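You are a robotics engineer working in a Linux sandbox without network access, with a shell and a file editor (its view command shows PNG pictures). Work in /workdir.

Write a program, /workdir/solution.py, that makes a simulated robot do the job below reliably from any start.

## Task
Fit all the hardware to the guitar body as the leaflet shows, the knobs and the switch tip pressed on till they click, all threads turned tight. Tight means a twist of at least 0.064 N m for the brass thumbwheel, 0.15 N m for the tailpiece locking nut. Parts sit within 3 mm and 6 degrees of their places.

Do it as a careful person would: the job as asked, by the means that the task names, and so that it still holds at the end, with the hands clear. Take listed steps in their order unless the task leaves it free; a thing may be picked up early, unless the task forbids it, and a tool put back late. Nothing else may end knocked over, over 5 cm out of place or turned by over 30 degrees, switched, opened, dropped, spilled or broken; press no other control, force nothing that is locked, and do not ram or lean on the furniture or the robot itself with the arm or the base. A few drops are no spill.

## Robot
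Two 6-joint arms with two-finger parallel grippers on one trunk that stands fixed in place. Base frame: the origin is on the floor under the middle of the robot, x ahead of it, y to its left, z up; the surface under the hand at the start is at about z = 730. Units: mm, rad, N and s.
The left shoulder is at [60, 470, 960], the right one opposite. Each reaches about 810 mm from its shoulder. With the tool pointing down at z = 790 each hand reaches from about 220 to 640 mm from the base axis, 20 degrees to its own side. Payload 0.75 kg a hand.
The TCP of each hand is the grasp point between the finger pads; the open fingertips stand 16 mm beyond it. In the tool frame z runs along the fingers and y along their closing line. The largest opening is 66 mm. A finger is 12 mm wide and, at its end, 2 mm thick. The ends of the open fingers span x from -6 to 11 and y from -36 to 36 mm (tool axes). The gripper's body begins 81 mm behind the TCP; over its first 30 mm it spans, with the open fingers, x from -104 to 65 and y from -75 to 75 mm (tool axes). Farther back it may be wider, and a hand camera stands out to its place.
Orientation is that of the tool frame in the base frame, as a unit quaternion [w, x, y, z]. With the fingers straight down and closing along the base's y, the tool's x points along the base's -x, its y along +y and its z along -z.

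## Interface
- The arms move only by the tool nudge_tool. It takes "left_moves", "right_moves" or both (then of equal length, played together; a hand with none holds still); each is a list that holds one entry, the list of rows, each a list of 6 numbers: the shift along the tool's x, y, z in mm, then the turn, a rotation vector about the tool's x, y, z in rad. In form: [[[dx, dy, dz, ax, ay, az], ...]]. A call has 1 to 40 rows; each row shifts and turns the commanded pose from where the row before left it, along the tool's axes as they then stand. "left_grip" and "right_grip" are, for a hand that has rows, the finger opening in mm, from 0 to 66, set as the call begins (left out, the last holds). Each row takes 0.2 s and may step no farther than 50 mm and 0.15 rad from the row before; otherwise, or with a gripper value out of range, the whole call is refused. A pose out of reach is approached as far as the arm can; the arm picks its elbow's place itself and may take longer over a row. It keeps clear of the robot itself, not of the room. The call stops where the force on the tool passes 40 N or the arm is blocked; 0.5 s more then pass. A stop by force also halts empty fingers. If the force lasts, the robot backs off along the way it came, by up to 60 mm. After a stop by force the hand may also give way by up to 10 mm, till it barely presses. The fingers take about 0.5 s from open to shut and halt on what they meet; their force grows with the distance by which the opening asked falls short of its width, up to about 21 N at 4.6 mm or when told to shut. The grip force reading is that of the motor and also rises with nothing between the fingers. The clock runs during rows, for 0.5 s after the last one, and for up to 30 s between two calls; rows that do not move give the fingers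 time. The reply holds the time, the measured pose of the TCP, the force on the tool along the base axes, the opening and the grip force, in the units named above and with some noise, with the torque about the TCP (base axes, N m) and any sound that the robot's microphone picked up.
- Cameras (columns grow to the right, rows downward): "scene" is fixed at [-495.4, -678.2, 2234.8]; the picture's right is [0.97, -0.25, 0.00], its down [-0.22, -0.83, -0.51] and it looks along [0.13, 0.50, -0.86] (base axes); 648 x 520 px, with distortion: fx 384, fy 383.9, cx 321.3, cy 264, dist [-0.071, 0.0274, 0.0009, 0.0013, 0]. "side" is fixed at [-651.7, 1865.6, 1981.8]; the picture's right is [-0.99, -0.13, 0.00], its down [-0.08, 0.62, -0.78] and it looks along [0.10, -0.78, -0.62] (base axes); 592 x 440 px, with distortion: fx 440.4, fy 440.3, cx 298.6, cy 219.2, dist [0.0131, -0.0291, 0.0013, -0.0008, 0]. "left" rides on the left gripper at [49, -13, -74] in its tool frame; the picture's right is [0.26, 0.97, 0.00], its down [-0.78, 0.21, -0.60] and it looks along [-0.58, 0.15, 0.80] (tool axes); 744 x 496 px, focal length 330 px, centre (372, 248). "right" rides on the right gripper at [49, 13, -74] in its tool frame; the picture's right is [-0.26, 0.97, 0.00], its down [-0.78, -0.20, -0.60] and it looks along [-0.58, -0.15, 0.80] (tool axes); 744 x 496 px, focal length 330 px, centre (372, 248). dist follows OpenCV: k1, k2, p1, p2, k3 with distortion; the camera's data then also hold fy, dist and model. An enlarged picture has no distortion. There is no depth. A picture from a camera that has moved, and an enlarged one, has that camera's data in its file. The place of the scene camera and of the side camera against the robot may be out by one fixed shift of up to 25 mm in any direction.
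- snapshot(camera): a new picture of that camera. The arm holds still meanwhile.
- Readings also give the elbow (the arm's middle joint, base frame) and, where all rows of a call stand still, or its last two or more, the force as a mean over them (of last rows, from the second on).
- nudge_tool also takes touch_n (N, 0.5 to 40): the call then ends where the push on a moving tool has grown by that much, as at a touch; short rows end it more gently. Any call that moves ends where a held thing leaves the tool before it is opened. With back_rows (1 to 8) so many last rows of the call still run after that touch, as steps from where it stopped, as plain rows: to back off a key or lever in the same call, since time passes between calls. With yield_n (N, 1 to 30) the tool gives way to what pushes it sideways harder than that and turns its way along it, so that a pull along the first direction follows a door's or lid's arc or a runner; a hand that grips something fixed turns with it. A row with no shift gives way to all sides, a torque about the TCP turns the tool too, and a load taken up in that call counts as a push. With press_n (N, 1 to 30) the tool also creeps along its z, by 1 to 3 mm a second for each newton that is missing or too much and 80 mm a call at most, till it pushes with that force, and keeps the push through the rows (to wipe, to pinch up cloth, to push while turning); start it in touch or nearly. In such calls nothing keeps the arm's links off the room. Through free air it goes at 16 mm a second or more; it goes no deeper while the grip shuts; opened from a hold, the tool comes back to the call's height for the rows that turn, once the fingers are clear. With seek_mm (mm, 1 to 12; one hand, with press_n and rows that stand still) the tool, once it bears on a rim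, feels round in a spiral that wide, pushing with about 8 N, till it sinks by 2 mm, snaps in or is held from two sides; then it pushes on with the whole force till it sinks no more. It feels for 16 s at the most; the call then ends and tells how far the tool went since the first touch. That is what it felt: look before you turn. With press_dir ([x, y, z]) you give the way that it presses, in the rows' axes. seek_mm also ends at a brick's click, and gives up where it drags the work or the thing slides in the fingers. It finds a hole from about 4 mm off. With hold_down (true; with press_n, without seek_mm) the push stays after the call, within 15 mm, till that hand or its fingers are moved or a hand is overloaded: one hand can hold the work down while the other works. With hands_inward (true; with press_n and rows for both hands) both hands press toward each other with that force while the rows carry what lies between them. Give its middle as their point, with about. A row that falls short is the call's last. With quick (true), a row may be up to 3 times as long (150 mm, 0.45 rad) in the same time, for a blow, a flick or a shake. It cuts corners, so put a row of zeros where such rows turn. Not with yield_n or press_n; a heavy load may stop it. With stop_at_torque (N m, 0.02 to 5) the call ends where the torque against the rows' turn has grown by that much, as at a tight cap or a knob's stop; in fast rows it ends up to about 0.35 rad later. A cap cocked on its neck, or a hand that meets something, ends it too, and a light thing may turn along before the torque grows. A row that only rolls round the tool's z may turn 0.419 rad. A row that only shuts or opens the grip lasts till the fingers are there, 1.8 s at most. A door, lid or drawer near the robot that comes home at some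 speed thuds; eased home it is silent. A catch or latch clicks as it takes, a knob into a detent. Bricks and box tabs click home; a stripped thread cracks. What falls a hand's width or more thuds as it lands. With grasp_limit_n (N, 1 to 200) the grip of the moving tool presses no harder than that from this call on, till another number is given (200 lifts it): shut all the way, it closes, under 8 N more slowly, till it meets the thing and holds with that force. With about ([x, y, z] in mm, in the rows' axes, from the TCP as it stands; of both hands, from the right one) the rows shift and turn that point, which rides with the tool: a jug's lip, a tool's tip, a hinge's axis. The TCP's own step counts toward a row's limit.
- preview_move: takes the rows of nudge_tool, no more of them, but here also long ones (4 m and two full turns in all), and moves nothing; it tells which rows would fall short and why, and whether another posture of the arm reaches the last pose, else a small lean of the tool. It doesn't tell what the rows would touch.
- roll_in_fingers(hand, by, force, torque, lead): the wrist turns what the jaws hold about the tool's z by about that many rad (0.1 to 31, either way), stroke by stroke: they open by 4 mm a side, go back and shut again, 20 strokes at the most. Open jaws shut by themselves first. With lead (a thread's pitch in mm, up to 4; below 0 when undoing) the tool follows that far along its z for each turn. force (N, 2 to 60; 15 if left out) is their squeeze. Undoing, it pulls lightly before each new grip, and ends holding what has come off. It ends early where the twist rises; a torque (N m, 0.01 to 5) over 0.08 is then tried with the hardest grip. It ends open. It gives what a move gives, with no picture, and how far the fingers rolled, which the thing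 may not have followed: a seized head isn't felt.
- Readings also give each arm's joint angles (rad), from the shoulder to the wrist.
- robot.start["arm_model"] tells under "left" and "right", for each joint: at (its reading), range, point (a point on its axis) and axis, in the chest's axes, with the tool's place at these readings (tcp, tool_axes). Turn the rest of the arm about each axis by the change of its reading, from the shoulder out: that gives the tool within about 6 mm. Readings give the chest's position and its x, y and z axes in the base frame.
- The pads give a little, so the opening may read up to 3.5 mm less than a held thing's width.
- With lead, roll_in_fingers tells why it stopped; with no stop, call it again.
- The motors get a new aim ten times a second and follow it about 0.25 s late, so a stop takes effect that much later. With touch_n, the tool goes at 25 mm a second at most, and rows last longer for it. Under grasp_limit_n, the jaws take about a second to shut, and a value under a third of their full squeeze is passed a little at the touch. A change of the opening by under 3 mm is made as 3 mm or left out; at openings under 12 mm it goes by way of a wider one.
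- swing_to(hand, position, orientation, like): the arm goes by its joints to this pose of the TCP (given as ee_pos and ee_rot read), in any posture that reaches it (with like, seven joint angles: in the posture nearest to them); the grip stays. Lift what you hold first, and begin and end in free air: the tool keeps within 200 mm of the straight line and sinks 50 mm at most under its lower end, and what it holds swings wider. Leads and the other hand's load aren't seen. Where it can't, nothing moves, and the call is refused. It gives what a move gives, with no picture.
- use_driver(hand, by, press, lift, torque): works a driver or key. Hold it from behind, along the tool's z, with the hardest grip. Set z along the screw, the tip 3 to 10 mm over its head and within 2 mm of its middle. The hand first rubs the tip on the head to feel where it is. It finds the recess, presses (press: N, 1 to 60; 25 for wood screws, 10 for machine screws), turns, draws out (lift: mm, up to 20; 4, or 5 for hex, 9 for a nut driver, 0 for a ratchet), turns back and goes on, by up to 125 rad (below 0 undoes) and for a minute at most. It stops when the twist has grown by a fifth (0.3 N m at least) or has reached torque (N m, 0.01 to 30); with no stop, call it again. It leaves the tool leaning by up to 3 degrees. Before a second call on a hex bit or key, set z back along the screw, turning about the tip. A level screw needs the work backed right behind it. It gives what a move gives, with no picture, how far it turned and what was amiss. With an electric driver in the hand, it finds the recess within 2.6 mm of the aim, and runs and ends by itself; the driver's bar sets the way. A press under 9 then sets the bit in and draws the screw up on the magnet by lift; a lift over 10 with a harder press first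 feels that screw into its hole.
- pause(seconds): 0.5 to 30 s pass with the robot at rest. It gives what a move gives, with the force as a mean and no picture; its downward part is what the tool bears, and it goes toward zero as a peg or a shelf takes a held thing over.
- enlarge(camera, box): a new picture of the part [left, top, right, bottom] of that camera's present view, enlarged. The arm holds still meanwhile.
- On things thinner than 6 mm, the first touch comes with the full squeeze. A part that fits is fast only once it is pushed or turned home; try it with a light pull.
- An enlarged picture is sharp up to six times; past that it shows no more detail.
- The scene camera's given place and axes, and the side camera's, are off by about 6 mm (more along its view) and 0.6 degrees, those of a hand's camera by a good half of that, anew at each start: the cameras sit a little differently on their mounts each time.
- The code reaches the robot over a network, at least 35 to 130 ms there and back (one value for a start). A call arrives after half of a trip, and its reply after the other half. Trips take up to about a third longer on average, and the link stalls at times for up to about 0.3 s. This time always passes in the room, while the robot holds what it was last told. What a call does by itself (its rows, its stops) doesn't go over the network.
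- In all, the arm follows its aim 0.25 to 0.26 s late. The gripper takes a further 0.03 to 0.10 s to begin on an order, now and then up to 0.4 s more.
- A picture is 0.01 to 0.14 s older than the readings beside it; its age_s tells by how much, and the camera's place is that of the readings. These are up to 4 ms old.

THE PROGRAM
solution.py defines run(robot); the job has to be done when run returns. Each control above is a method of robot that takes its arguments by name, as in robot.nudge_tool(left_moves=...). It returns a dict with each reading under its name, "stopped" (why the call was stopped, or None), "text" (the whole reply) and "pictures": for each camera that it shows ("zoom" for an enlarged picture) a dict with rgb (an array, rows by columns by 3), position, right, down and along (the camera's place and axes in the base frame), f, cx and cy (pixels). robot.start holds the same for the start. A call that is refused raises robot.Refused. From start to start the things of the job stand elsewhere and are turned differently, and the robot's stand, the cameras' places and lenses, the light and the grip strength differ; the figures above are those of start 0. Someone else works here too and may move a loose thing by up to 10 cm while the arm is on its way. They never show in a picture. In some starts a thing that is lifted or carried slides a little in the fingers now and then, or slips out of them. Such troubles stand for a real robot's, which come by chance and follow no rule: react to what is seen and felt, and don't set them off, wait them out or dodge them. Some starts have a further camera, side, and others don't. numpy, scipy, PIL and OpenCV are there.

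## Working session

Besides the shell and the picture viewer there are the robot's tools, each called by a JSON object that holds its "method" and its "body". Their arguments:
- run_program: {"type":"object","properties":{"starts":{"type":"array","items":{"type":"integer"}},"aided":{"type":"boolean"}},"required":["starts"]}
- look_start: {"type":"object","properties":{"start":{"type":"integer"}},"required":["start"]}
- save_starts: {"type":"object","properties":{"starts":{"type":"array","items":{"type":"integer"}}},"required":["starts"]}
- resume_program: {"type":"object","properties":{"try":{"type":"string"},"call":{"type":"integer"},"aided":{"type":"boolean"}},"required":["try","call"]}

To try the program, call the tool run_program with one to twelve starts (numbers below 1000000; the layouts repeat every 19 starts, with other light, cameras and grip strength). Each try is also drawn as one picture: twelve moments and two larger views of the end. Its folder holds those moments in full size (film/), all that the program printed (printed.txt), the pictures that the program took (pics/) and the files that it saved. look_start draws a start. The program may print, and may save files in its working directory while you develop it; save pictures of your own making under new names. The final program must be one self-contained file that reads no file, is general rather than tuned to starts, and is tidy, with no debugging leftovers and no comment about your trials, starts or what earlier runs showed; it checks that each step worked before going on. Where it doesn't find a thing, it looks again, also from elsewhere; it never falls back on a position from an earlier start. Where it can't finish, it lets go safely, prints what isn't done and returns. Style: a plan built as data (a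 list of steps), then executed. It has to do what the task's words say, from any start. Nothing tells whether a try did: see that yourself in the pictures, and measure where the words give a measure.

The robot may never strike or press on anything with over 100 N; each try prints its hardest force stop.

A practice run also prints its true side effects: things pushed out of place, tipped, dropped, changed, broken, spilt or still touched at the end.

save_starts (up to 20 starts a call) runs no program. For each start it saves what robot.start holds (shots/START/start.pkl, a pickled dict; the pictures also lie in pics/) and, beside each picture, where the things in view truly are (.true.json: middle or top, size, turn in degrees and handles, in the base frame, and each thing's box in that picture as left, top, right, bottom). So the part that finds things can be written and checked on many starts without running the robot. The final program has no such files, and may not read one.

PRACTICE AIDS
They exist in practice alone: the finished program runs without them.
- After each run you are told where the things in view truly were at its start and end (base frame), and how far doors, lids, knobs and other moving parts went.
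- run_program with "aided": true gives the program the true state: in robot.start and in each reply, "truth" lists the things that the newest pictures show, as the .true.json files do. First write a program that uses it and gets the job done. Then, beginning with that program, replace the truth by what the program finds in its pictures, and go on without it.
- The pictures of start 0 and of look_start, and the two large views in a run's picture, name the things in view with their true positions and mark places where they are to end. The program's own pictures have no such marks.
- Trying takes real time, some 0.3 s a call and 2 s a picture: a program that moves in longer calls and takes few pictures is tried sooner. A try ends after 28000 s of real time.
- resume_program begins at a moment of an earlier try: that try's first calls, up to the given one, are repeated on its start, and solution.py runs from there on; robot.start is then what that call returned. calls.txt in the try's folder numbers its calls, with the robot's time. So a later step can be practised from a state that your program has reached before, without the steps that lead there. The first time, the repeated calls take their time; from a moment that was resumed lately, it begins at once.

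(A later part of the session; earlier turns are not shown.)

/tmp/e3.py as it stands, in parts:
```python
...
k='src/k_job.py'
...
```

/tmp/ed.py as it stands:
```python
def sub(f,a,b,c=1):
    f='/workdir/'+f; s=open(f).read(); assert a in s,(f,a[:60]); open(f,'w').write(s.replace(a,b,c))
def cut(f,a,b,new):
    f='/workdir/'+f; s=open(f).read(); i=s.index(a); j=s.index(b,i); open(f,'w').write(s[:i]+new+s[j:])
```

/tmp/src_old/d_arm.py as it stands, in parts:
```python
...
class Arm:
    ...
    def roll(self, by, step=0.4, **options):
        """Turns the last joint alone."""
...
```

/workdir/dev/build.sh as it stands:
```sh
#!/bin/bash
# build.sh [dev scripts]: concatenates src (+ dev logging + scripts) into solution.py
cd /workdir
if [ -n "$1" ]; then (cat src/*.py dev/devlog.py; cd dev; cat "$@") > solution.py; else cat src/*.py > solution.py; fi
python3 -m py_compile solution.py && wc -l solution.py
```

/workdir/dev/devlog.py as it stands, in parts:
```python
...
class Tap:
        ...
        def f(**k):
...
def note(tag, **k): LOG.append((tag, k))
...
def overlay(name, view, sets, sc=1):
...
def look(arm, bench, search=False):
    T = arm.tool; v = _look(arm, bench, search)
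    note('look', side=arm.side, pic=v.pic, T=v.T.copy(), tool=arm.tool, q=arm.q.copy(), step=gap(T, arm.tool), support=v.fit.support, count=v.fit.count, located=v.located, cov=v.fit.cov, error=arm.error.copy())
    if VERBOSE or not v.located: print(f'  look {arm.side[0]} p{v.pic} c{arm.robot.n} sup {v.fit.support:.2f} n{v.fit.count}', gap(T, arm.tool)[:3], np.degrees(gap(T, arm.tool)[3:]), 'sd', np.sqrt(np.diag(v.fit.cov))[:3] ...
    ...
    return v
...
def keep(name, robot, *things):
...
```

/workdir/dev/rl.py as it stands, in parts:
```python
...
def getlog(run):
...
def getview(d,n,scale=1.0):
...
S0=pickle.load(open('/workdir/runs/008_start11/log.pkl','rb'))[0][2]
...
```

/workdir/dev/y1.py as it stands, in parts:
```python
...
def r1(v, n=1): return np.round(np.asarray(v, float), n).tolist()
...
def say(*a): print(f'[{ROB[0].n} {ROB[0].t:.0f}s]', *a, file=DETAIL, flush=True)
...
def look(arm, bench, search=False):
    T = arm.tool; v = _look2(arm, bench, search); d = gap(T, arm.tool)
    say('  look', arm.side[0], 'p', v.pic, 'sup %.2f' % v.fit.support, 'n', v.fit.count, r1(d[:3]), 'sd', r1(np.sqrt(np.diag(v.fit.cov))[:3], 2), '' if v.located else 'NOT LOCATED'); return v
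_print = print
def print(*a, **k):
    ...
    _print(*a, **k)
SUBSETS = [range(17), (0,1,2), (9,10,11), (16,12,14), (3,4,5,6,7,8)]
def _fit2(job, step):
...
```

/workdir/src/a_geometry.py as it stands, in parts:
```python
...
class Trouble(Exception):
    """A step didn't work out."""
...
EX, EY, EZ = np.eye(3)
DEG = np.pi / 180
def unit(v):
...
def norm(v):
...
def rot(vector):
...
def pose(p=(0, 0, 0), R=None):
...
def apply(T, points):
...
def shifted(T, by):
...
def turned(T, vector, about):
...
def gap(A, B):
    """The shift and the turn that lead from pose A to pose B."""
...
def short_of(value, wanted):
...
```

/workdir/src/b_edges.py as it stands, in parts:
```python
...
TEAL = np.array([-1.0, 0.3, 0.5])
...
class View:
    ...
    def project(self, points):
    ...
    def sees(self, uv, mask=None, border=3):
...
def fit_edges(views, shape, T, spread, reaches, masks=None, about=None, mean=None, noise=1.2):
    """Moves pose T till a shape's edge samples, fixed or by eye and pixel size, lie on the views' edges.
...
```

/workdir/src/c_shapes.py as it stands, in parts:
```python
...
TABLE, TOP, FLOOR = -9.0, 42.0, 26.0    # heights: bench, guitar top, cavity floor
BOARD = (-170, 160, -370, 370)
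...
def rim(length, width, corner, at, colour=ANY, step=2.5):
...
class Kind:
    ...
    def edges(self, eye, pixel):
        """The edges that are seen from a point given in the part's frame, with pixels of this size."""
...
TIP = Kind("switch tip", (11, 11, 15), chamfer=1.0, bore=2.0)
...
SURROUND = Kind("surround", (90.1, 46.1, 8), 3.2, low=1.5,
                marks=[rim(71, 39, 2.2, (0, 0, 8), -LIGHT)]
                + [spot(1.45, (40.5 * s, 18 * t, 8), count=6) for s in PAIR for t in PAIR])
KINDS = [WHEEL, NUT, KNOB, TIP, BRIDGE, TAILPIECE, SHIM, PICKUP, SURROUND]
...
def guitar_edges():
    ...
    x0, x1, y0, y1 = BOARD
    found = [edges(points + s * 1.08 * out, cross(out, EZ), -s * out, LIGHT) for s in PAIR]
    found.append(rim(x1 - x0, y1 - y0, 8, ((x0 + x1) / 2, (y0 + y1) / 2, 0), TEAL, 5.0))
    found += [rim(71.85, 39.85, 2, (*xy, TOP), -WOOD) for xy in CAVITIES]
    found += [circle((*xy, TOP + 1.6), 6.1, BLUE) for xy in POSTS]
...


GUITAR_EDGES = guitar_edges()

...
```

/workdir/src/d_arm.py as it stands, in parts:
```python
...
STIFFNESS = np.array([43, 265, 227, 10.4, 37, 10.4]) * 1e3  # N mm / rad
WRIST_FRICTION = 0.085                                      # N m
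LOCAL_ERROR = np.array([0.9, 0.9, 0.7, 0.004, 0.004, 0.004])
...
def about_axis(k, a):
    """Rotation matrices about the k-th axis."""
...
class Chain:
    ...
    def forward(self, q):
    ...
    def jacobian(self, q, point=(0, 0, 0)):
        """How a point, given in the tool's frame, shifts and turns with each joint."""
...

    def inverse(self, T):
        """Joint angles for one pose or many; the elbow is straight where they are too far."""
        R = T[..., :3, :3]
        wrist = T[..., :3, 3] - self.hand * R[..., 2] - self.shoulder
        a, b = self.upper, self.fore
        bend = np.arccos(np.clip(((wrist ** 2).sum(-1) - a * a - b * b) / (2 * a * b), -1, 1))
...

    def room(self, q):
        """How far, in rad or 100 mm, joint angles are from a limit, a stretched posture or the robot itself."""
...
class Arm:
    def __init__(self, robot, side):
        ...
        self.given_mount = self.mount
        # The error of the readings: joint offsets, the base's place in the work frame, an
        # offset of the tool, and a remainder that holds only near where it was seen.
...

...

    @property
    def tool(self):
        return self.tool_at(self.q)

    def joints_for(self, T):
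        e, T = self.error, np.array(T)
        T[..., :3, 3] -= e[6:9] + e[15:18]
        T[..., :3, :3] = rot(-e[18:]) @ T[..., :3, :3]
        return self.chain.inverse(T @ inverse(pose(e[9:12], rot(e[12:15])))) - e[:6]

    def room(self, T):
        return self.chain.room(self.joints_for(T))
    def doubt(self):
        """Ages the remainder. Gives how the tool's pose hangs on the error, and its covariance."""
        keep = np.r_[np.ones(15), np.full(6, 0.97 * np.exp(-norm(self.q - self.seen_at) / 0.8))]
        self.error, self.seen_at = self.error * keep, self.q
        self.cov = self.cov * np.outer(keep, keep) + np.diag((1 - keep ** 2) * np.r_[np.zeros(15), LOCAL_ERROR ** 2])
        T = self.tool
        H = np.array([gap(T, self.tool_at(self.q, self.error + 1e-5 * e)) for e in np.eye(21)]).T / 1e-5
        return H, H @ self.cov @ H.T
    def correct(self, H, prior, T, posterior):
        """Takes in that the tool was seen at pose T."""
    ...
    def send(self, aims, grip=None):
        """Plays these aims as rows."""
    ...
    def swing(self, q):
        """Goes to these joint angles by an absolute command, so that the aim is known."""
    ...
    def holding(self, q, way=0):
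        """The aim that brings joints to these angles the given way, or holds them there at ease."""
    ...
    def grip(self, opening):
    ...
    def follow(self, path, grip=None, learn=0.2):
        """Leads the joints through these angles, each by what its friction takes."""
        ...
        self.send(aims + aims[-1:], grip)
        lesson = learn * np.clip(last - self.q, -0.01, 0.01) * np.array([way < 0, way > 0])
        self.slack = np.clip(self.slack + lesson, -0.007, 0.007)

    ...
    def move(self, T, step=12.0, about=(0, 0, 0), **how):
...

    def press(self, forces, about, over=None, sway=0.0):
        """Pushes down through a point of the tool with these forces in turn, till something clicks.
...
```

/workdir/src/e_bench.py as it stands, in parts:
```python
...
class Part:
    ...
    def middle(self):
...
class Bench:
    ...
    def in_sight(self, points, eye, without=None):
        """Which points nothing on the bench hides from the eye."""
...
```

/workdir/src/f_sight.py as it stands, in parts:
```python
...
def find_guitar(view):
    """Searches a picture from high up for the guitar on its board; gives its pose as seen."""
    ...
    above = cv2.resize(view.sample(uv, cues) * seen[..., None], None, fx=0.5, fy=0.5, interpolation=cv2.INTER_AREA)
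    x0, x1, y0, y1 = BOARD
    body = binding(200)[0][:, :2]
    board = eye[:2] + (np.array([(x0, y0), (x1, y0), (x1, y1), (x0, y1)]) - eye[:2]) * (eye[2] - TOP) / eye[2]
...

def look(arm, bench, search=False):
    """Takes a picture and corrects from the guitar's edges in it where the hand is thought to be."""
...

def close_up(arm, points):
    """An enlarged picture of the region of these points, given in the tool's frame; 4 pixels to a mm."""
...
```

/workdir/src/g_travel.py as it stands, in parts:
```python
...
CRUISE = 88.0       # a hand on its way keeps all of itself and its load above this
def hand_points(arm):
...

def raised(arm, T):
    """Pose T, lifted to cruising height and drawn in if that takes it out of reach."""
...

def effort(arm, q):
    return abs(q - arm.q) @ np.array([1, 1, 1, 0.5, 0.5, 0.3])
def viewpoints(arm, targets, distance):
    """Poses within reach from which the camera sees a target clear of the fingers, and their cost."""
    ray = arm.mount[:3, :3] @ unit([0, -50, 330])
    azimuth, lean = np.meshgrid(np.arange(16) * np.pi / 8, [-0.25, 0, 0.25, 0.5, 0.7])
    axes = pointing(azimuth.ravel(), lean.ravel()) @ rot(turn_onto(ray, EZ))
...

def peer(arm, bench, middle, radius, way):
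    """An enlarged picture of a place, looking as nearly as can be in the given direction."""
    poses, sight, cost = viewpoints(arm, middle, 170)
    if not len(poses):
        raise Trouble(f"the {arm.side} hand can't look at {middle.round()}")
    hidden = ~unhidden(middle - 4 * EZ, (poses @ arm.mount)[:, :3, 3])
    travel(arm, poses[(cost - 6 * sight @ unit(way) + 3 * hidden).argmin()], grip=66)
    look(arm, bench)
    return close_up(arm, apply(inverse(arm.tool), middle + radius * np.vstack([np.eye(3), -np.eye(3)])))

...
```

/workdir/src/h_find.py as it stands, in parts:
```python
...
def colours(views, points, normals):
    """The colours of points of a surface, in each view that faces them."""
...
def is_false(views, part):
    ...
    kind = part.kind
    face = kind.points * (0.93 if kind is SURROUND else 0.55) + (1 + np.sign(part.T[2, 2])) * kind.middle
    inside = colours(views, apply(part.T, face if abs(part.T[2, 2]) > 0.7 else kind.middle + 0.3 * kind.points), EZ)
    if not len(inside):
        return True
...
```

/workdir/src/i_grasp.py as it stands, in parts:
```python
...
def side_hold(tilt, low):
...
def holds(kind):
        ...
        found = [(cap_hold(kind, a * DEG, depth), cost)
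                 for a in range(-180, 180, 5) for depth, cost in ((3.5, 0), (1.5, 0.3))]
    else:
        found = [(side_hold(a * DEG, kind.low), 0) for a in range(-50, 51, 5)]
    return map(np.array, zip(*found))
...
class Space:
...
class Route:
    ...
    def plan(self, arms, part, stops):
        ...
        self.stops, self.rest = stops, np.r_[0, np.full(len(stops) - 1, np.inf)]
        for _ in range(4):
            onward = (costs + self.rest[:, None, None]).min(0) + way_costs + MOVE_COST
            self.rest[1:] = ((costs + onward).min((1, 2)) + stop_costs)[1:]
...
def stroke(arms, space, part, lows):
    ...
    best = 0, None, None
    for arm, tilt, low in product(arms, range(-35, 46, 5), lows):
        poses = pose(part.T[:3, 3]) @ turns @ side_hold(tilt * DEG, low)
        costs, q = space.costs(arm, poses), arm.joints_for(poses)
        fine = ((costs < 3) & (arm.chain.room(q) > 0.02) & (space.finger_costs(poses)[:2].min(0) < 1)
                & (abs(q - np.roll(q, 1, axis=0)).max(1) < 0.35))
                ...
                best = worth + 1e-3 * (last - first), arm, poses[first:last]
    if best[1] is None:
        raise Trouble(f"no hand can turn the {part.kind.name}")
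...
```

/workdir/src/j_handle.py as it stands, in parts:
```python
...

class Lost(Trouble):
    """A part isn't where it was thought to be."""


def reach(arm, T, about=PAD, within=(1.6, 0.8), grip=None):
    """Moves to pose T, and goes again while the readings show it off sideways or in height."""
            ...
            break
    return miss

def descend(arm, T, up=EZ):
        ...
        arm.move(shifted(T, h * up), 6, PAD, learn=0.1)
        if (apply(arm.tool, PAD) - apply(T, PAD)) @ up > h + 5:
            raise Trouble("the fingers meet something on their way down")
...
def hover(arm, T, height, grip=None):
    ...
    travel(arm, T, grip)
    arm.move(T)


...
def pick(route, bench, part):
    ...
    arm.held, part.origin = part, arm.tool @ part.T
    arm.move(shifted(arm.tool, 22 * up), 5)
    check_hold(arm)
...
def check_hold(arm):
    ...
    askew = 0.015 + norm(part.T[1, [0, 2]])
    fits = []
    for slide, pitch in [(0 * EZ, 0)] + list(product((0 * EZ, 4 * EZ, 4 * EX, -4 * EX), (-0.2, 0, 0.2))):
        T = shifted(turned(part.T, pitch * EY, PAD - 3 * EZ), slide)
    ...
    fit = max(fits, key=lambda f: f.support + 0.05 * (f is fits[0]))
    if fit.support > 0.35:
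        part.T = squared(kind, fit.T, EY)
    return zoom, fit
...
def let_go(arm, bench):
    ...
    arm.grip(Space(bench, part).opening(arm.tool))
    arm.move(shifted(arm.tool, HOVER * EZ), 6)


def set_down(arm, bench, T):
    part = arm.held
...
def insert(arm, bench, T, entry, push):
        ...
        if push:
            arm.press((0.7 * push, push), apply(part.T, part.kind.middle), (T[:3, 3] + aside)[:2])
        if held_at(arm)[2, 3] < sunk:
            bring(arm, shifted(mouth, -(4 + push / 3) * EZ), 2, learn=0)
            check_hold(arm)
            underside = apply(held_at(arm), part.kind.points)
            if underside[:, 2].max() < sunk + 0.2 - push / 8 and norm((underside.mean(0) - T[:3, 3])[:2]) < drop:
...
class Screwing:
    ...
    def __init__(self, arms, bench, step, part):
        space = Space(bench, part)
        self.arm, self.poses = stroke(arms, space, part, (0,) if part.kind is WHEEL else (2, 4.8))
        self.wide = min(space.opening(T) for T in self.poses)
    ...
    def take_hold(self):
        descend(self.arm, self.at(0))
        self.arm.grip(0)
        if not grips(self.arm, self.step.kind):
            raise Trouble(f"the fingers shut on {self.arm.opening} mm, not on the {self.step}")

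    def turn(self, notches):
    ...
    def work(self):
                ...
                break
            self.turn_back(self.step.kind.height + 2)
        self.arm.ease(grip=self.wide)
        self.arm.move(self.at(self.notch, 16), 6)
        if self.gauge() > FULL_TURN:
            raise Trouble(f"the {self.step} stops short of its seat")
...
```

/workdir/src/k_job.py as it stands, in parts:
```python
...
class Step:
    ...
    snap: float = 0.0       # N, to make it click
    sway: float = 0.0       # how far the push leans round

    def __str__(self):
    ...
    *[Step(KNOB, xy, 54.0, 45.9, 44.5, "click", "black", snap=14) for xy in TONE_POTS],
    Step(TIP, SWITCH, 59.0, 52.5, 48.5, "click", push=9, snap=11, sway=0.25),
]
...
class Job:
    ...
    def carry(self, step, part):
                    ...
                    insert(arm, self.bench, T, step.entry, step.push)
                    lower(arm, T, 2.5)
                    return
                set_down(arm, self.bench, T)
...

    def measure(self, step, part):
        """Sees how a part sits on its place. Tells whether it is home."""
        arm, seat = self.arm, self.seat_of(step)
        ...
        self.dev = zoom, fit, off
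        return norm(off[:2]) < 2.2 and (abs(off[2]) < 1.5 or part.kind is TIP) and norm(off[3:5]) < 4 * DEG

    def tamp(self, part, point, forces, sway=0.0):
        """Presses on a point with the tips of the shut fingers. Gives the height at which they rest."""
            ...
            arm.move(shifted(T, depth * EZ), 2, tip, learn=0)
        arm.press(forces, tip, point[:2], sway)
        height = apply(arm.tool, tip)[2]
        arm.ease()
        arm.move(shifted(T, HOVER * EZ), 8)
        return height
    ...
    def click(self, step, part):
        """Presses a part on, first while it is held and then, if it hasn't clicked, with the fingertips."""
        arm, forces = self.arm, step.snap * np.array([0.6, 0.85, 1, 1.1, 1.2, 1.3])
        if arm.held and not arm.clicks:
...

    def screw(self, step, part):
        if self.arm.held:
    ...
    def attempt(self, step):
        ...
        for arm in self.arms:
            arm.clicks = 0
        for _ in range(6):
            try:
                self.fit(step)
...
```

```bash
cd /workdir; cp -r src /tmp/src_032; python3 - <<'EOF'
import sys; sys.path.insert(0,'/tmp')
from ed import *
# ---- arm
A='src/d_arm.py'
sub(A,'''WRIST_FRICTION = 0.085 ''','''JOLT = np.array([0.35, 0.35, 0.0012])                       # how far a grip or a push may slide the guitar
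WRIST_FRICTION = 0.085 ''')
cut(A,'''        # The error of the readings: joint''','''    @property
    def tool(self):''','''        # The error of the readings: joint offsets, the base's place against the board, an offset
        # of the tool, a remainder that holds only near where it was seen, and the guitar's slide.
        self.error = np.zeros(24)
        self.error[6:9] = -450, 0, -739
        self.cov = np.diag(np.r_[0.06, 0.015, 0.015, [0.05] * 3, 100, 100, 12,
                                 [0.8] * 3, [0.004] * 3, LOCAL_ERROR, JOLT] ** 2)
        self.seen_at = self.q
        self.on_guitar = True       # whether poses count from the guitar or from the board

    # -- Where the tool truly is

    def slide(self, error):
        x, y, yaw = error[21:] * self.on_guitar
        return pose((x, y, 0), about_axis(2, yaw))

    def jolt(self, times=1):
        """Allows for the guitar having slid on its board."""
        self.cov[21:, 21:] += times * np.diag(JOLT ** 2)

    def tool_at(self, q, error=None):
        e = self.error if error is None else error
        T = self.chain.forward(q + e[:6]) @ pose(e[9:12], rot(e[12:15]))
        return self.slide(e) @ pose(T[:3, 3] + e[6:9] + e[15:18], rot(e[18:21]) @ T[:3, :3])

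''')
sub(A,"e, T = self.error, np.array(T)\n","e, T = self.error, inverse(self.slide(self.error)) @ np.array(T)\n")
sub(A,"rot(-e[18:]) @","rot(-e[18:21]) @")
cut(A,'''        keep = np.r_[np.ones(15)''','''        T = self.tool
        H =''','''        keep, fresh = np.ones(24), np.zeros(24)
        keep[15:21], fresh[15:21] = 0.985 * np.exp(-norm(self.q - self.seen_at) / 0.8), LOCAL_ERROR
        self.error, self.seen_at = self.error * keep, self.q
        self.cov = self.cov * np.outer(keep, keep) + np.diag((1 - keep ** 2) * fresh ** 2)
''')
sub(A,"np.eye(21)","np.eye(24)")
sub(A,'''        lesson = learn * np.clip(last - self.q, -0.01, 0.01) * np.array([way < 0, way > 0])
''','''        steady = np.clip(self.q[2] - self.chain.crook - 0.2, 0.2, 0.8)      # a stretched arm scatters more
        lesson = learn * steady * np.clip(last - self.q, -0.01, 0.01) * np.array([way < 0, way > 0])
''')
cut(A,'''    def press(self''','''    @property
    def twist''','''    def press(self, forces, about, over=None):
        """Pushes down through a point of the tool with these forces in turn, till something clicks.

        Each push draws the point back over its place, so that a part that gives way goes straight."""
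        R = self.tool[:3, :3]
        over = apply(self.tool, about)[:2] if over is None else over
        for force in forces:
            point = apply(self.tool, about)
            goal = point + np.r_[np.clip(over - point[:2], -3, 3), -0.7]
            q = self.joints_for(pose(goal - R @ about, R))
            bend = -force * self.chain.jacobian(self.q + self.error[:6], about)[2] / STIFFNESS
            aim = self.holding(q, np.tanh((q - self.q) / 0.001)) + bend
            self.send([(self.aim + aim) / 2, aim, aim])
            if self.clicks or norm(over - apply(self.tool, about)[:2]) > 4:
                return

''')
# ---- sight
sub('src/c_shapes.py','''    x0, x1, y0, y1 = BOARD
    found = [edges(points''','''    found = [edges(points''')
sub('src/c_shapes.py','''    found.append(rim(x1 - x0, y1 - y0, 8, ((x0 + x1) / 2, (y0 + y1) / 2, 0), TEAL, 5.0))
''','')
sub('src/c_shapes.py','''GUITAR_EDGES = guitar_edges()''','''def board_edges():
    x0, x1, y0, y1 = BOARD
    return rim(x1 - x0, y1 - y0, 8, ((x0 + x1) / 2, (y0 + y1) / 2, 0), TEAL, 5.0)


GUITAR_EDGES, BOARD_EDGES = guitar_edges(), board_edges()''')
cut('src/f_sight.py','def look(arm','def close_up','''def align(arm, view, E, mask, guess=np.eye(4)):
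    """Corrects from these edges in a picture where the hand is thought to be. Tells whether they were found."""
    H, prior = arm.doubt()
    tool, spread, fits = arm.tool, np.sqrt(np.diag(prior)), []
    view.T = tool @ arm.mount
    reach = 3 * view.f * (spread[:3].max() / max(view.T[2, 3] - TOP, 60) + spread[3:].max())
    for widen in (1, 2.5):
        rounds = [r for r in (25, 25, 16, 10, 6, 4) if r <= max(reach * widen, 6)] + [3, 2]
        fits.append(fit_edges([view], E, guess, np.linalg.inv(prior * widen ** 2), rounds, [mask],
                              tool[:3, 3], np.eye(4)))
        if fits[-1].support > 0.8:
            break
    fit = max(fits, key=lambda f: f.support)
    found = fit.support > 0.6 and fit.count >= 20
    if found:
        arm.correct(H, prior, inverse(fit.T) @ tool, fit.cov)
    view.fits.append((fit, E, mask, found))
    return found


def look(arm, bench, search=False):
    """Takes a picture, and learns from the edges of the guitar and of its board where the hand is."""
    view, on_guitar = arm.view(), arm.on_guitar
    view.fits = []
    mask = view.mask([apply(arm.tool @ arm.held.T, arm.held.kind.corners)], 6, view.hidden) if arm.held else view.hidden
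    guess = find_guitar(view) if search else np.eye(4)
    eye = apply(inverse(guess), view.T[:3, 3])
    guitar, board = (E[bench.in_sight(E[:, :3], eye)] for E in (GUITAR_EDGES, BOARD_EDGES))
    if search:
        view.located = align(arm, view, np.vstack([guitar, board]), mask, guess)
    else:
        sight = eye - guitar[:, :3]
        guitar = guitar[sight[:, 2] > (sight ** 2).sum(1) / 900]
        shown = [view.sees(view.project(E[:, :3]), mask).sum() for E in (guitar, board)]
        view.located = False
        for arm.on_guitar in (True, False) if 2 * shown[0] > shown[1] else (False, True):
            view.located |= align(arm, view, guitar if arm.on_guitar else board, mask)
        arm.on_guitar = on_guitar
    view.T = arm.tool @ arm.mount
    return view


''')
# ---- travel
G='src/g_travel.py'
cut(G,'def raised(','def effort','''def drawn_in(arm, T):
    """Pose T, drawn toward the shoulder if it is out of reach."""
    out = arm.chain.wrist_for(arm.as_read(T))
    return shifted(T, -max(norm(out) - 0.987 * (arm.chain.upper + arm.chain.fore), 0) * unit(out * (1, 1, 0)))


def raised(arm, T):
    return drawn_in(arm, shifted(T, max(CRUISE - apply(T, hand_points(arm))[:, 2].min(), 0) * EZ))


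def rise(arm):
    T = raised(arm, arm.tool)
    if T[2, 3] > arm.tool[2, 3] + 8:
        arm.move(T, 20, learn=0.1)


def travel(arm, T, grip=None):
    """Rises, goes across by the joints, and ends at or above pose T."""
    rise(arm)
    with suppress(Trouble):
        arm.swing(arm.aim)      # rows add up their small errors; this wipes them out
    arm.on_guitar = abs(T[1, 3]) < 190
    T = raised(arm, T)
    turn = arm.joints_for(T) - arm.q
    count = int(1.5 * max(abs(turn).max() / 0.14, norm(gap(arm.tool, T)[:3]) / 45)) + 1
    shares = np.arange(1, count + 1) / count
    path = [arm.q + turn * s * s * (3 - 2 * s) for s in shares]
    lifted = arm.joints_for([raised(arm, arm.tool_at(q)) for q in path])
    arm.follow([high if abs(high - q).max() < 0.6 else q for q, high in zip(path, lifted)], grip, learn=0.1)


''')
sub(A,'''    def inverse(self, T):
        """Joint angles for one pose or many; the elbow is straight where they are too far."""
        R = T[..., :3, :3]
        wrist = T[..., :3, 3] - self.hand * R[..., 2] - self.shoulder
''','''    def wrist_for(self, T):
        return T[..., :3, 3] - self.hand * T[..., :3, 2] - self.shoulder

    def inverse(self, T):
        """Joint angles for one pose or many; the elbow is straight where they are too far."""
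        R, wrist = T[..., :3, :3], self.wrist_for(T)
''')
cut(A,'    def joints_for(self','    def room(self, T)','''    def as_read(self, T):
        """Where the arm's own kinematics have the tool when it truly is at pose T."""
        e, T = self.error, inverse(self.slide(self.error)) @ np.array(T)
        T[..., :3, 3] -= e[6:9] + e[15:18]
        T[..., :3, :3] = rot(-e[18:21]) @ T[..., :3, :3]
        return T @ inverse(pose(e[9:12], rot(e[12:15])))

    def joints_for(self, T):
        return self.chain.inverse(self.as_read(T)) - self.error[:6]

''')
cut(G,'def peer(','    hidden = ~unhidden','''def peer(arm, bench, middle, radius, way):
    """An enlarged picture of a place, looking as nearly as can be in the given direction."""
    for distance in (170, 220, 280):
        poses, sight, cost = viewpoints(arm, middle, distance)
        if len(poses) > 2:
            break
    if not len(poses):
        raise Lost(f"the {arm.side} hand can't look at {middle.round()}")
''')
sub(G,"[-0.25, 0, 0.25, 0.5, 0.7])","[-0.6, -0.25, 0, 0.25, 0.5, 0.7])")
# ---- handle
J='src/j_handle.py'
sub(J,'''class Lost(Trouble):
    """A part isn't where it was thought to be."""


''','')
cut(J,'''    for _ in range(4):
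        arm.move(T, 5''','    return miss','''    for leeway in (1, 1, 1.3, 1.7, 2.2, 3, 3):
        arm.move(T, 5, about, grip=grip)
        miss = apply(arm.tool, about) - apply(T, about)
        if norm(miss[:2]) < within[0] * leeway ** 0.5 and abs(miss[2]) < within[1] * leeway:
            break
''')
sub(J,'''        if (apply(arm.tool, PAD) - apply(T, PAD)) @ up > h + 5:''','''        if (apply(arm.tool, PAD) - apply(T, PAD)) @ up > h + 5 and reach(arm, shifted(T, h * up), within=(2, 2))[2] > 5:''')
cut(J,'''    fits = []
    for slide, pitch''','''    if fit.support > 0.35:
        part.T = squared''','''    spread, about = [2, 0.7, 2, askew, 0.08, askew], part.middle
    fits = [fit_edges([zoom], kind.edges, part.T, spread, (5, 3, 2), about=about)]
    for slide, pitch in [(0 * EZ, 0)] + list(product((0 * EZ, 4 * EZ, 4 * EX, -4 * EX), (-0.2, 0, 0.2))):
        T = shifted(turned(part.T, pitch * EY, PAD - 3 * EZ), slide)
        fits.append(fit_edges([zoom], kind.edges, T, spread, (16, 10, 6, 4, 3, 2), about=apply(T, kind.middle)))
        if max(fits[0].support, fits[1].support) > 0.7:
            break
    fit = max(fits, key=lambda f: f.support - 0.015 * norm(apply(f.T, kind.middle) - about)
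              - 0.4 * norm(f.T[:3, 2] - part.T[:3, 2]))
''')
sub(J,"    arm.move(shifted(arm.tool, HOVER * EZ), 6)\n\n\ndef set_down","    arm.move(drawn_in(arm, shifted(arm.tool, HOVER * EZ)), 6)\n\n\ndef set_down")
sub(J,"    arm.move(shifted(arm.tool, 22 * up), 5)","    arm.move(drawn_in(arm, shifted(arm.tool, 22 * up)), 5)")
sub(J,"    arm.move(T)\n","    arm.move(drawn_in(arm, T))\n")
sub(J,'''            arm.press((0.7 * push, push), apply(part.T, part.kind.middle), (T[:3, 3] + aside)[:2])
        if held_at(arm)[2, 3] < sunk:
            bring(arm, shifted(mouth, -(4 + push / 3) * EZ), 2, learn=0)
            check_hold(arm)
''','''            arm.press(push * np.array([0.6, 0.8, 0.9, 1]), part.middle, (T[:3, 3] + aside)[:2])
        if arm.clicks:
            return
        if held_at(arm)[2, 3] < sunk:
            if not push:
                bring(arm, shifted(mouth, -4 * EZ), 2, learn=0)
            check_hold(arm)
''')
sub(J,'''        space = Space(bench, part)
        self.arm, self.poses''','''        space, self.arms = Space(bench, part), arms
        self.arm, self.poses''')
sub(J,'''        self.arm.grip(0)
        if not grips(self.arm, self.step.kind):''','''        self.arm.grip(0)
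        for arm in self.arms:
            arm.jolt()
        if not grips(self.arm, self.step.kind):''')
sub(J,'''            self.turn_back(self.step.kind.height + 2)
''','''            self.turn_back(self.step.kind.height + 2)
            look(self.arm, self.bench)
''')
sub(J,"        self.arm.move(self.at(self.notch, 16), 6)\n        if self.gauge() > FULL_TURN:","        self.arm.move(drawn_in(self.arm, self.at(self.notch, 16)), 6)\n        if self.gauge() > 1.8 * FULL_TURN:")
# ---- grasp
I='src/i_grasp.py'
sub(I,"((3.5, 0), (1.5, 0.3))]","((5.5, 0), (3.5, 0.15), (1.5, 0.45))]")
sub(I,"found = [(side_hold(a * DEG, kind.low), 0) for a in range(-50, 51, 5)]","found = [(side_hold(a * DEG, kind.low - deeper), cost)\n                 for a in range(-50, 51, 5) for deeper, cost in ((4, 0), (0, 0.4))]")
sub(I,"    for arm, tilt, low in product(arms, range(-35, 46, 5), lows):","    for arm, tilt, low in product(arms, range(-35, 46, 5), lows):")
cut(I,"        fine = ((costs < 3)","    if best[1] is None",'''        room = arm.chain.room(q)
        fine = (costs < 3) & (space.finger_costs(poses)[:2].min(0) < 1) & (abs(q - np.roll(q, 1, axis=0)).max(1) < 0.35)
        for least in (0.02, 0.12, 0.22):
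            for first, last in np.flatnonzero(np.diff(np.r_[0, fine & (room > least), 0])).reshape(-1, 2):
                cost = costs[first:last].mean() + 0.2 * (low - lows[0]) + short_of(room[first], 0.3)
                worth = min(last - first, 30) ** 0.5 / (1 + cost) + 1e-3 * (last - first)
                if last - first > 4 and worth > best[0]:
                    best = worth, arm, poses[first:last]
''')
# ---- find
H='src/h_find.py'
cut(H,"    face = kind.points * (0.93","    if not len(inside)",'''    if abs(part.T[2, 2]) > 0.7:
        face = kind.points * (0.93 if kind is SURROUND else 0.55) + (1 + np.sign(part.T[2, 2])) * kind.middle
        inside = colours(views, apply(part.T, face), EZ)
    else:
        normals = kind.normals @ part.T[:3, :3].T
        upper = normals[:, 2] > 0.5
        inside = colours(views, apply(part.T, kind.points[upper] + kind.middle), normals[upper])
''')
# ---- job
K='src/k_job.py'
sub(K,"    sway: float = 0.0       # how far the push leans round\n","")
sub(K,"push=9, snap=11, sway=0.25","push=8, snap=11")
sub(K,"                    lower(arm, T, 2.5)\n","                    if not step.push:\n                        lower(arm, T, 2.5)\n")
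sub(K,'''    def measure(self, step, part):
        """Sees how a part sits on its place. Tells whether it is home."""''','''    def measure(self, step, part, leeway=1):
        """Sees how a part sits on its place. Tells whether it is home."""''')
sub(K,"        return norm(off[:2]) < 2.2 and (abs(off[2]) < 1.5 or part.kind is TIP) and norm(off[3:5]) < 4 * DEG",
"        return max(norm(off[:2]) / 2.2, abs(off[2]) / 1.5, norm(off[3:5]) / (4 * DEG)) < leeway")
sub(K,"def tamp(self, part, point, forces, sway=0.0):","def tamp(self, part, point, forces, over=None):")
sub(K,"arm.press(forces, tip, point[:2], sway)","arm.press(forces, tip, point[:2] if over is None else over)")
sub(K,"        arm.move(shifted(T, HOVER * EZ), 8)","        arm.move(drawn_in(arm, shifted(T, HOVER * EZ)), 8)")
cut(K,"        arm, forces = self.arm, step.snap","    def screw(",'''        arm, forces = self.arm, step.snap * np.linspace(0.7, 1.3, 10)
        if arm.held and not arm.clicks:
            with suppress(Trouble):
                arm.press(forces, part.middle, step.place)
        if arm.held:
            let_go(arm, self.bench)
        for harder in (1, 1, 1.2, 1.2, 1.5):
            if self.measure(step, part, leeway=2.5) and any(arm.clicks for arm in self.arms):
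                return
            self.tamp(part, apply(part.T, 2 * part.kind.middle), harder * forces, step.place)
        if not self.measure(step, part):
            raise Trouble(f"the {step} doesn't click home")

''')
sub(K,'''            arm.clicks = 0
''','''            arm.clicks = 0
            arm.jolt(2)
''')
EOF
grep -n "class Trouble" -A3 src/*.py; grep -n "def poses_of" -B1 -A8 src/a_geometry.py | head -14
```

```text
src/a_geometry.py:12:class Trouble(Exception):
src/a_geometry.py-13-    """A step didn't work out."""
src/a_geometry.py-14-
src/a_geometry.py-15-
71-
72:def poses_of(positions, axes):
73-    shape = np.broadcast_shapes(np.shape(positions)[:-1], axes.shape[:-2])
74-    T = np.tile(np.eye(4), (*shape, 1, 1))
75-    T[..., :3, :3], T[..., :3, 3] = axes, positions
76-    return T
77-
78-
79-def shifted(T, by):
80-    return pose(T[:3, 3] + by, T[:3, :3])
```

```bash
cd /workdir; python3 - <<'EOF'
import sys; sys.path.insert(0,'/tmp')
from ed import *
sub('src/a_geometry.py','''    """A step didn't work out."""
''','''    """A step didn't work out."""


class Lost(Trouble):
    """A part isn't where it was thought to be."""
''')
sub('src/f_sight.py','''        for arm.on_guitar in (True, False) if 2 * shown[0] > shown[1] else (False, True):
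            view.located |= align(arm, view, guitar if arm.on_guitar else board, mask)
''','''        for E in (guitar, board) if 2 * shown[0] > shown[1] else (board, guitar):
            arm.on_guitar = E is guitar
            view.located |= align(arm, view, E, mask)
''')
cut('dev/devlog.py',"    note('look'","    return v\nVERBOSE",'''    note('look', side=arm.side, pic=v.pic, T=v.T.copy(), tool=arm.tool, q=arm.q.copy(), step=gap(T, arm.tool), located=v.located, error=arm.error.copy(), search=search, on_guitar=arm.on_guitar)
    if not v.located or any(f.support < 0.7 and f.count > 25 for f, *_ in v.fits): overlay(f'look{v.pic:03d}', v, [(E, (0, 255, 0) if ok else (0, 0, 255), m) for f, E, m, ok in v.fits])
''')
cut('dev/y1.py',"    say('  look'","_print = print",'''    say('  look', arm.side[0], 'GB'[not arm.on_guitar], 'p', v.pic, [('%.2f' % f.support, f.count) for f, *_ in v.fits], r1(d[:3]), 'slide', r1(arm.error[21:] * (1, 1, 57.3)), '' if v.located else 'NOT LOCATED'); return v
''')
sub('dev/y1.py',"(16,12,14)","(16,12)")
EOF
dev/build.sh y1.py; cd dev; export PYTHONPATH=$PYTHONPATH:.; cat > t4.py <<'EOF'
from rl import *
import sys
np.set_printoptions(precision=1,suppress=True,linewidth=200)
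d,L=getlog(sys.argv[1])
class R: start=dict(S0)
R.start['pictures']={'left':dict(position=[0,0,0],right=[1,0,0],down=[0,1,0],along=[0,0,1])}
arm=Arm(R,'left'); bench=Bench(); first=True; rows=[]
for i,e in enumerate(L):
    if e[0]=='view': vn=e[1]
    if e[0]=='look' and e[1]['side']=='left':
        arm.q,arm.mount,arm.opening=vn['q'],vn['mount'],vn['opening']
        v=getview(d,vn)
        def view(): v.T=arm.tool@arm.mount; return v
        arm.view=view; arm.held=Part([k for k in KINDS if k.name==vn['held'][0]][0],vn['held'][1]) if vn['held'] else None
        arm.on_guitar=abs(e[1]['tool'][1,3])<190
        c=vn['call']
        if 130<c<420 or 850<c<1200: arm.jolt(3)
        T=arm.tool; look(arm,bench,first); first=False
        rows.append((c,arm.on_guitar,[('%.2f'%f.support,f.count) for f,*_ in v.fits],gap(T,arm.tool)[:3],e[1]['step'][:3],gap(e[1]['tool'],arm.tool)[:3],arm.error[21:]*(1,1,57.3),v.located,e[1]['located']))
for r in rows[:6]+rows[20:-30:12]+rows[-30::2]: print(*r[:4],'old step',r[4],'new-old',r[5],'slide',r[6],'' if r[7] else 'NOT')
print('rms step new',np.sqrt(np.mean([r[3]**2 for r in rows[8:]],0)),'old',np.sqrt(np.mean([r[4]**2 for r in rows[8:]],0)),'not located',sum(not r[7] for r in rows),sum(not r[8] for r in rows))
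EOF
python3 t4.py 032_start1007 | cut -c1-170 | sed -n '1,3p;9,40p'; python3 t4.py 032_start1010 | tail -2;  python3 t4.py 032_start1024 | tail -2
```

```text
2318 solution.py
4 True [('0.94', 735)] [ 0.9 53.5  2. ] old step [ 0.9 53.5  2. ] new-old [ 0.  0. -0.] slide [ 0.  0. -0.] 
6 True [('0.92', 698), ('0.75', 127)] [-0.1 -0.4 -0.3] old step [ 0.2 -0.3 -0.2] new-old [-0.3 -0.1 -0.1] slide [0.2 0.1 0.1] 
8 True [('0.91', 672), ('0.78', 52)] [ 1.2 -0.3  0.2] old step [ 1.3 -0.4  0.1] new-old [ 0.1  0.  -0. ] slide [-0.2  0.4 -0. ] 
1157 True [('0.76', 166), ('1.00', 24)] [ 1.3 -3.1  1.4] old step [ 2.1 -1.3  0.5] new-old [-0.1  0.3  0.2] slide [ 1.2 -1.2 -0.6] 
1248 True [('0.88', 213), ('0.97', 92)] [ 0.  -0.3 -0.4] old step [-0.1  1.1  0.1] new-old [ 1.4 -1.3 -0.9] slide [ 1.1 -1.5 -0.6] 
1287 False [('0.60', 252), ('0.83', 85)] [-0.2  0.2 -0.6] old step [ 0.3  1.2 -1.5] new-old [-2.7  1.6 -0.4] slide [ 1.3 -1.4 -0.5] 
1302 False [('0.60', 246), ('0.81', 83)] [-0.4 -0.  -0.2] old step [-0.6  1.5 -1.3] new-old [-2.9  1.3 -0.2] slide [ 1.3 -1.4 -0.5] 
1310 False [('0.60', 253), ('0.87', 97)] [-0.5  0.4 -0.4] old step [ 0.1  1.  -1.2] new-old [-2.9  1.7 -0.3] slide [ 1.3 -1.4 -0.5] 
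1327 True [('0.81', 121), ('0.90', 36)] [ 0.5 -0.   0.7] old step [ 1.1 -1.8  3. ] new-old [ 0.7  1.8 -2.9] slide [ 1.3 -1.4 -0.5] 
1343 True [('0.79', 131), ('0.90', 28)] [-0.1  0.2  0.2] old step [0.4 0.3 1.3] new-old [ 0.5  1.6 -4.4] slide [ 1.3 -1.4 -0.6] 
1362 True [('0.66', 214), ('0.92', 54)] [0.  0.  0.1] old step [-0.1  0.1 -0.1] new-old [ 0.9  1.7 -3.1] slide [ 1.3 -1.4 -0.6] 
1370 True [('0.65', 215), ('0.93', 55)] [-0.  -0.   0.1] old step [-0.1 -0.   0.1] new-old [ 0.9  1.8 -3.1] slide [ 1.3 -1.4 -0.6] 
1380 False [('0.97', 90), ('1.00', 37)] [-0.5  0.8 -0.6] old step [0.1 1.7 0.1] new-old [-1.6 -0.  -0.9] slide [ 1.3 -1.4 -0.6] 
1384 False [('0.85', 16), ('0.00', 0)] [-0.1  0.1  0.1] old step [-0.1  0.  -0.1] new-old [-1.4  1.7 -1.1] slide [ 1.3 -1.4 -0.6] NOT
1390 False [('0.76', 148), ('0.74', 46)] [-0.6 -0.1 -0.2] old step [-0.7  0.5 -0.9] new-old [-1.   0.2 -0. ] slide [ 1.3 -1.4 -0.6] 
1399 False [('0.96', 88), ('1.00', 41)] [-1.1  3.6  1.1] old step [-1.5  4.3  1.7] new-old [-0.8  0.  -1.1] slide [ 1.3 -1.4 -0.6] 
1403 False [('0.95', 109), ('0.97', 88)] [-1.2  0.8 -0.5] old step [-0.8 -1.8 -0.4] new-old [-0.5  1.9 -0.7] slide [ 1.3 -1.3 -0.6] 
1409 False [('0.77', 152), ('0.75', 44)] [-0.1 -0.1  0.1] old step [-0.6  0.7 -0.5] new-old [-0.6  0.1 -0.1] slide [ 1.3 -1.3 -0.6] 
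1418 False [('0.96', 92), ('1.00', 15)] [-1.5  3.5  1.5] old step [-0.5  1.6  0.5] new-old [-0.9  0.1 -0.8] slide [ 1.3 -1.4 -0.6] 
1422 False [('1.00', 31), ('0.00', 0)] [ 0.   0.5 -0. ] old step [ 0.1  1.8 -0.8] new-old [-0.4  0.1 -0.7] slide [ 1.3 -1.4 -0.6] 
1428 False [('0.76', 149), ('0.75', 45)] [-0.4  0.4  0.1] old step [-0.6  0.7 -0.5] new-old [-0.8  0.2 -0. ] slide [ 1.3 -1.4 -0.6] 
rms step new [0.9 1.1 1. ] old [1.2 1.1 0.9] not located 4 1
1631 False [('0.93', 39), ('0.00', 0)] [ 0.7  0.1 -0.7] old step [-0.2  1.2 -0.2] new-old [-1.1  0.3 -0.2] slide [ 1.8 -2.9 -0.8] 
rms step new [0.6 0.6 0.6] old [1.7 1.2 1.4] not located 2 3
1395 False [('0.96', 64), ('0.00', 0)] [ 0.3 -0.2 -0.1] old step [-0.7  1.1 -1.4] new-old [-0.1 -0.  -0.3] slide [ 1.5 -1.9 -0.4] 
rms step new [0.6 0.9 0.7] old [0.7 0.6 0.4] not located 2 0
```

```bash
cd /workdir; sed -i 's/found = fit.support > 0.6 and fit.count >= 20/found = fit.support > 0.55 and fit.count >= 20/' src/f_sight.py; dev/build.sh y1.py
```

```text
2318 solution.py
```

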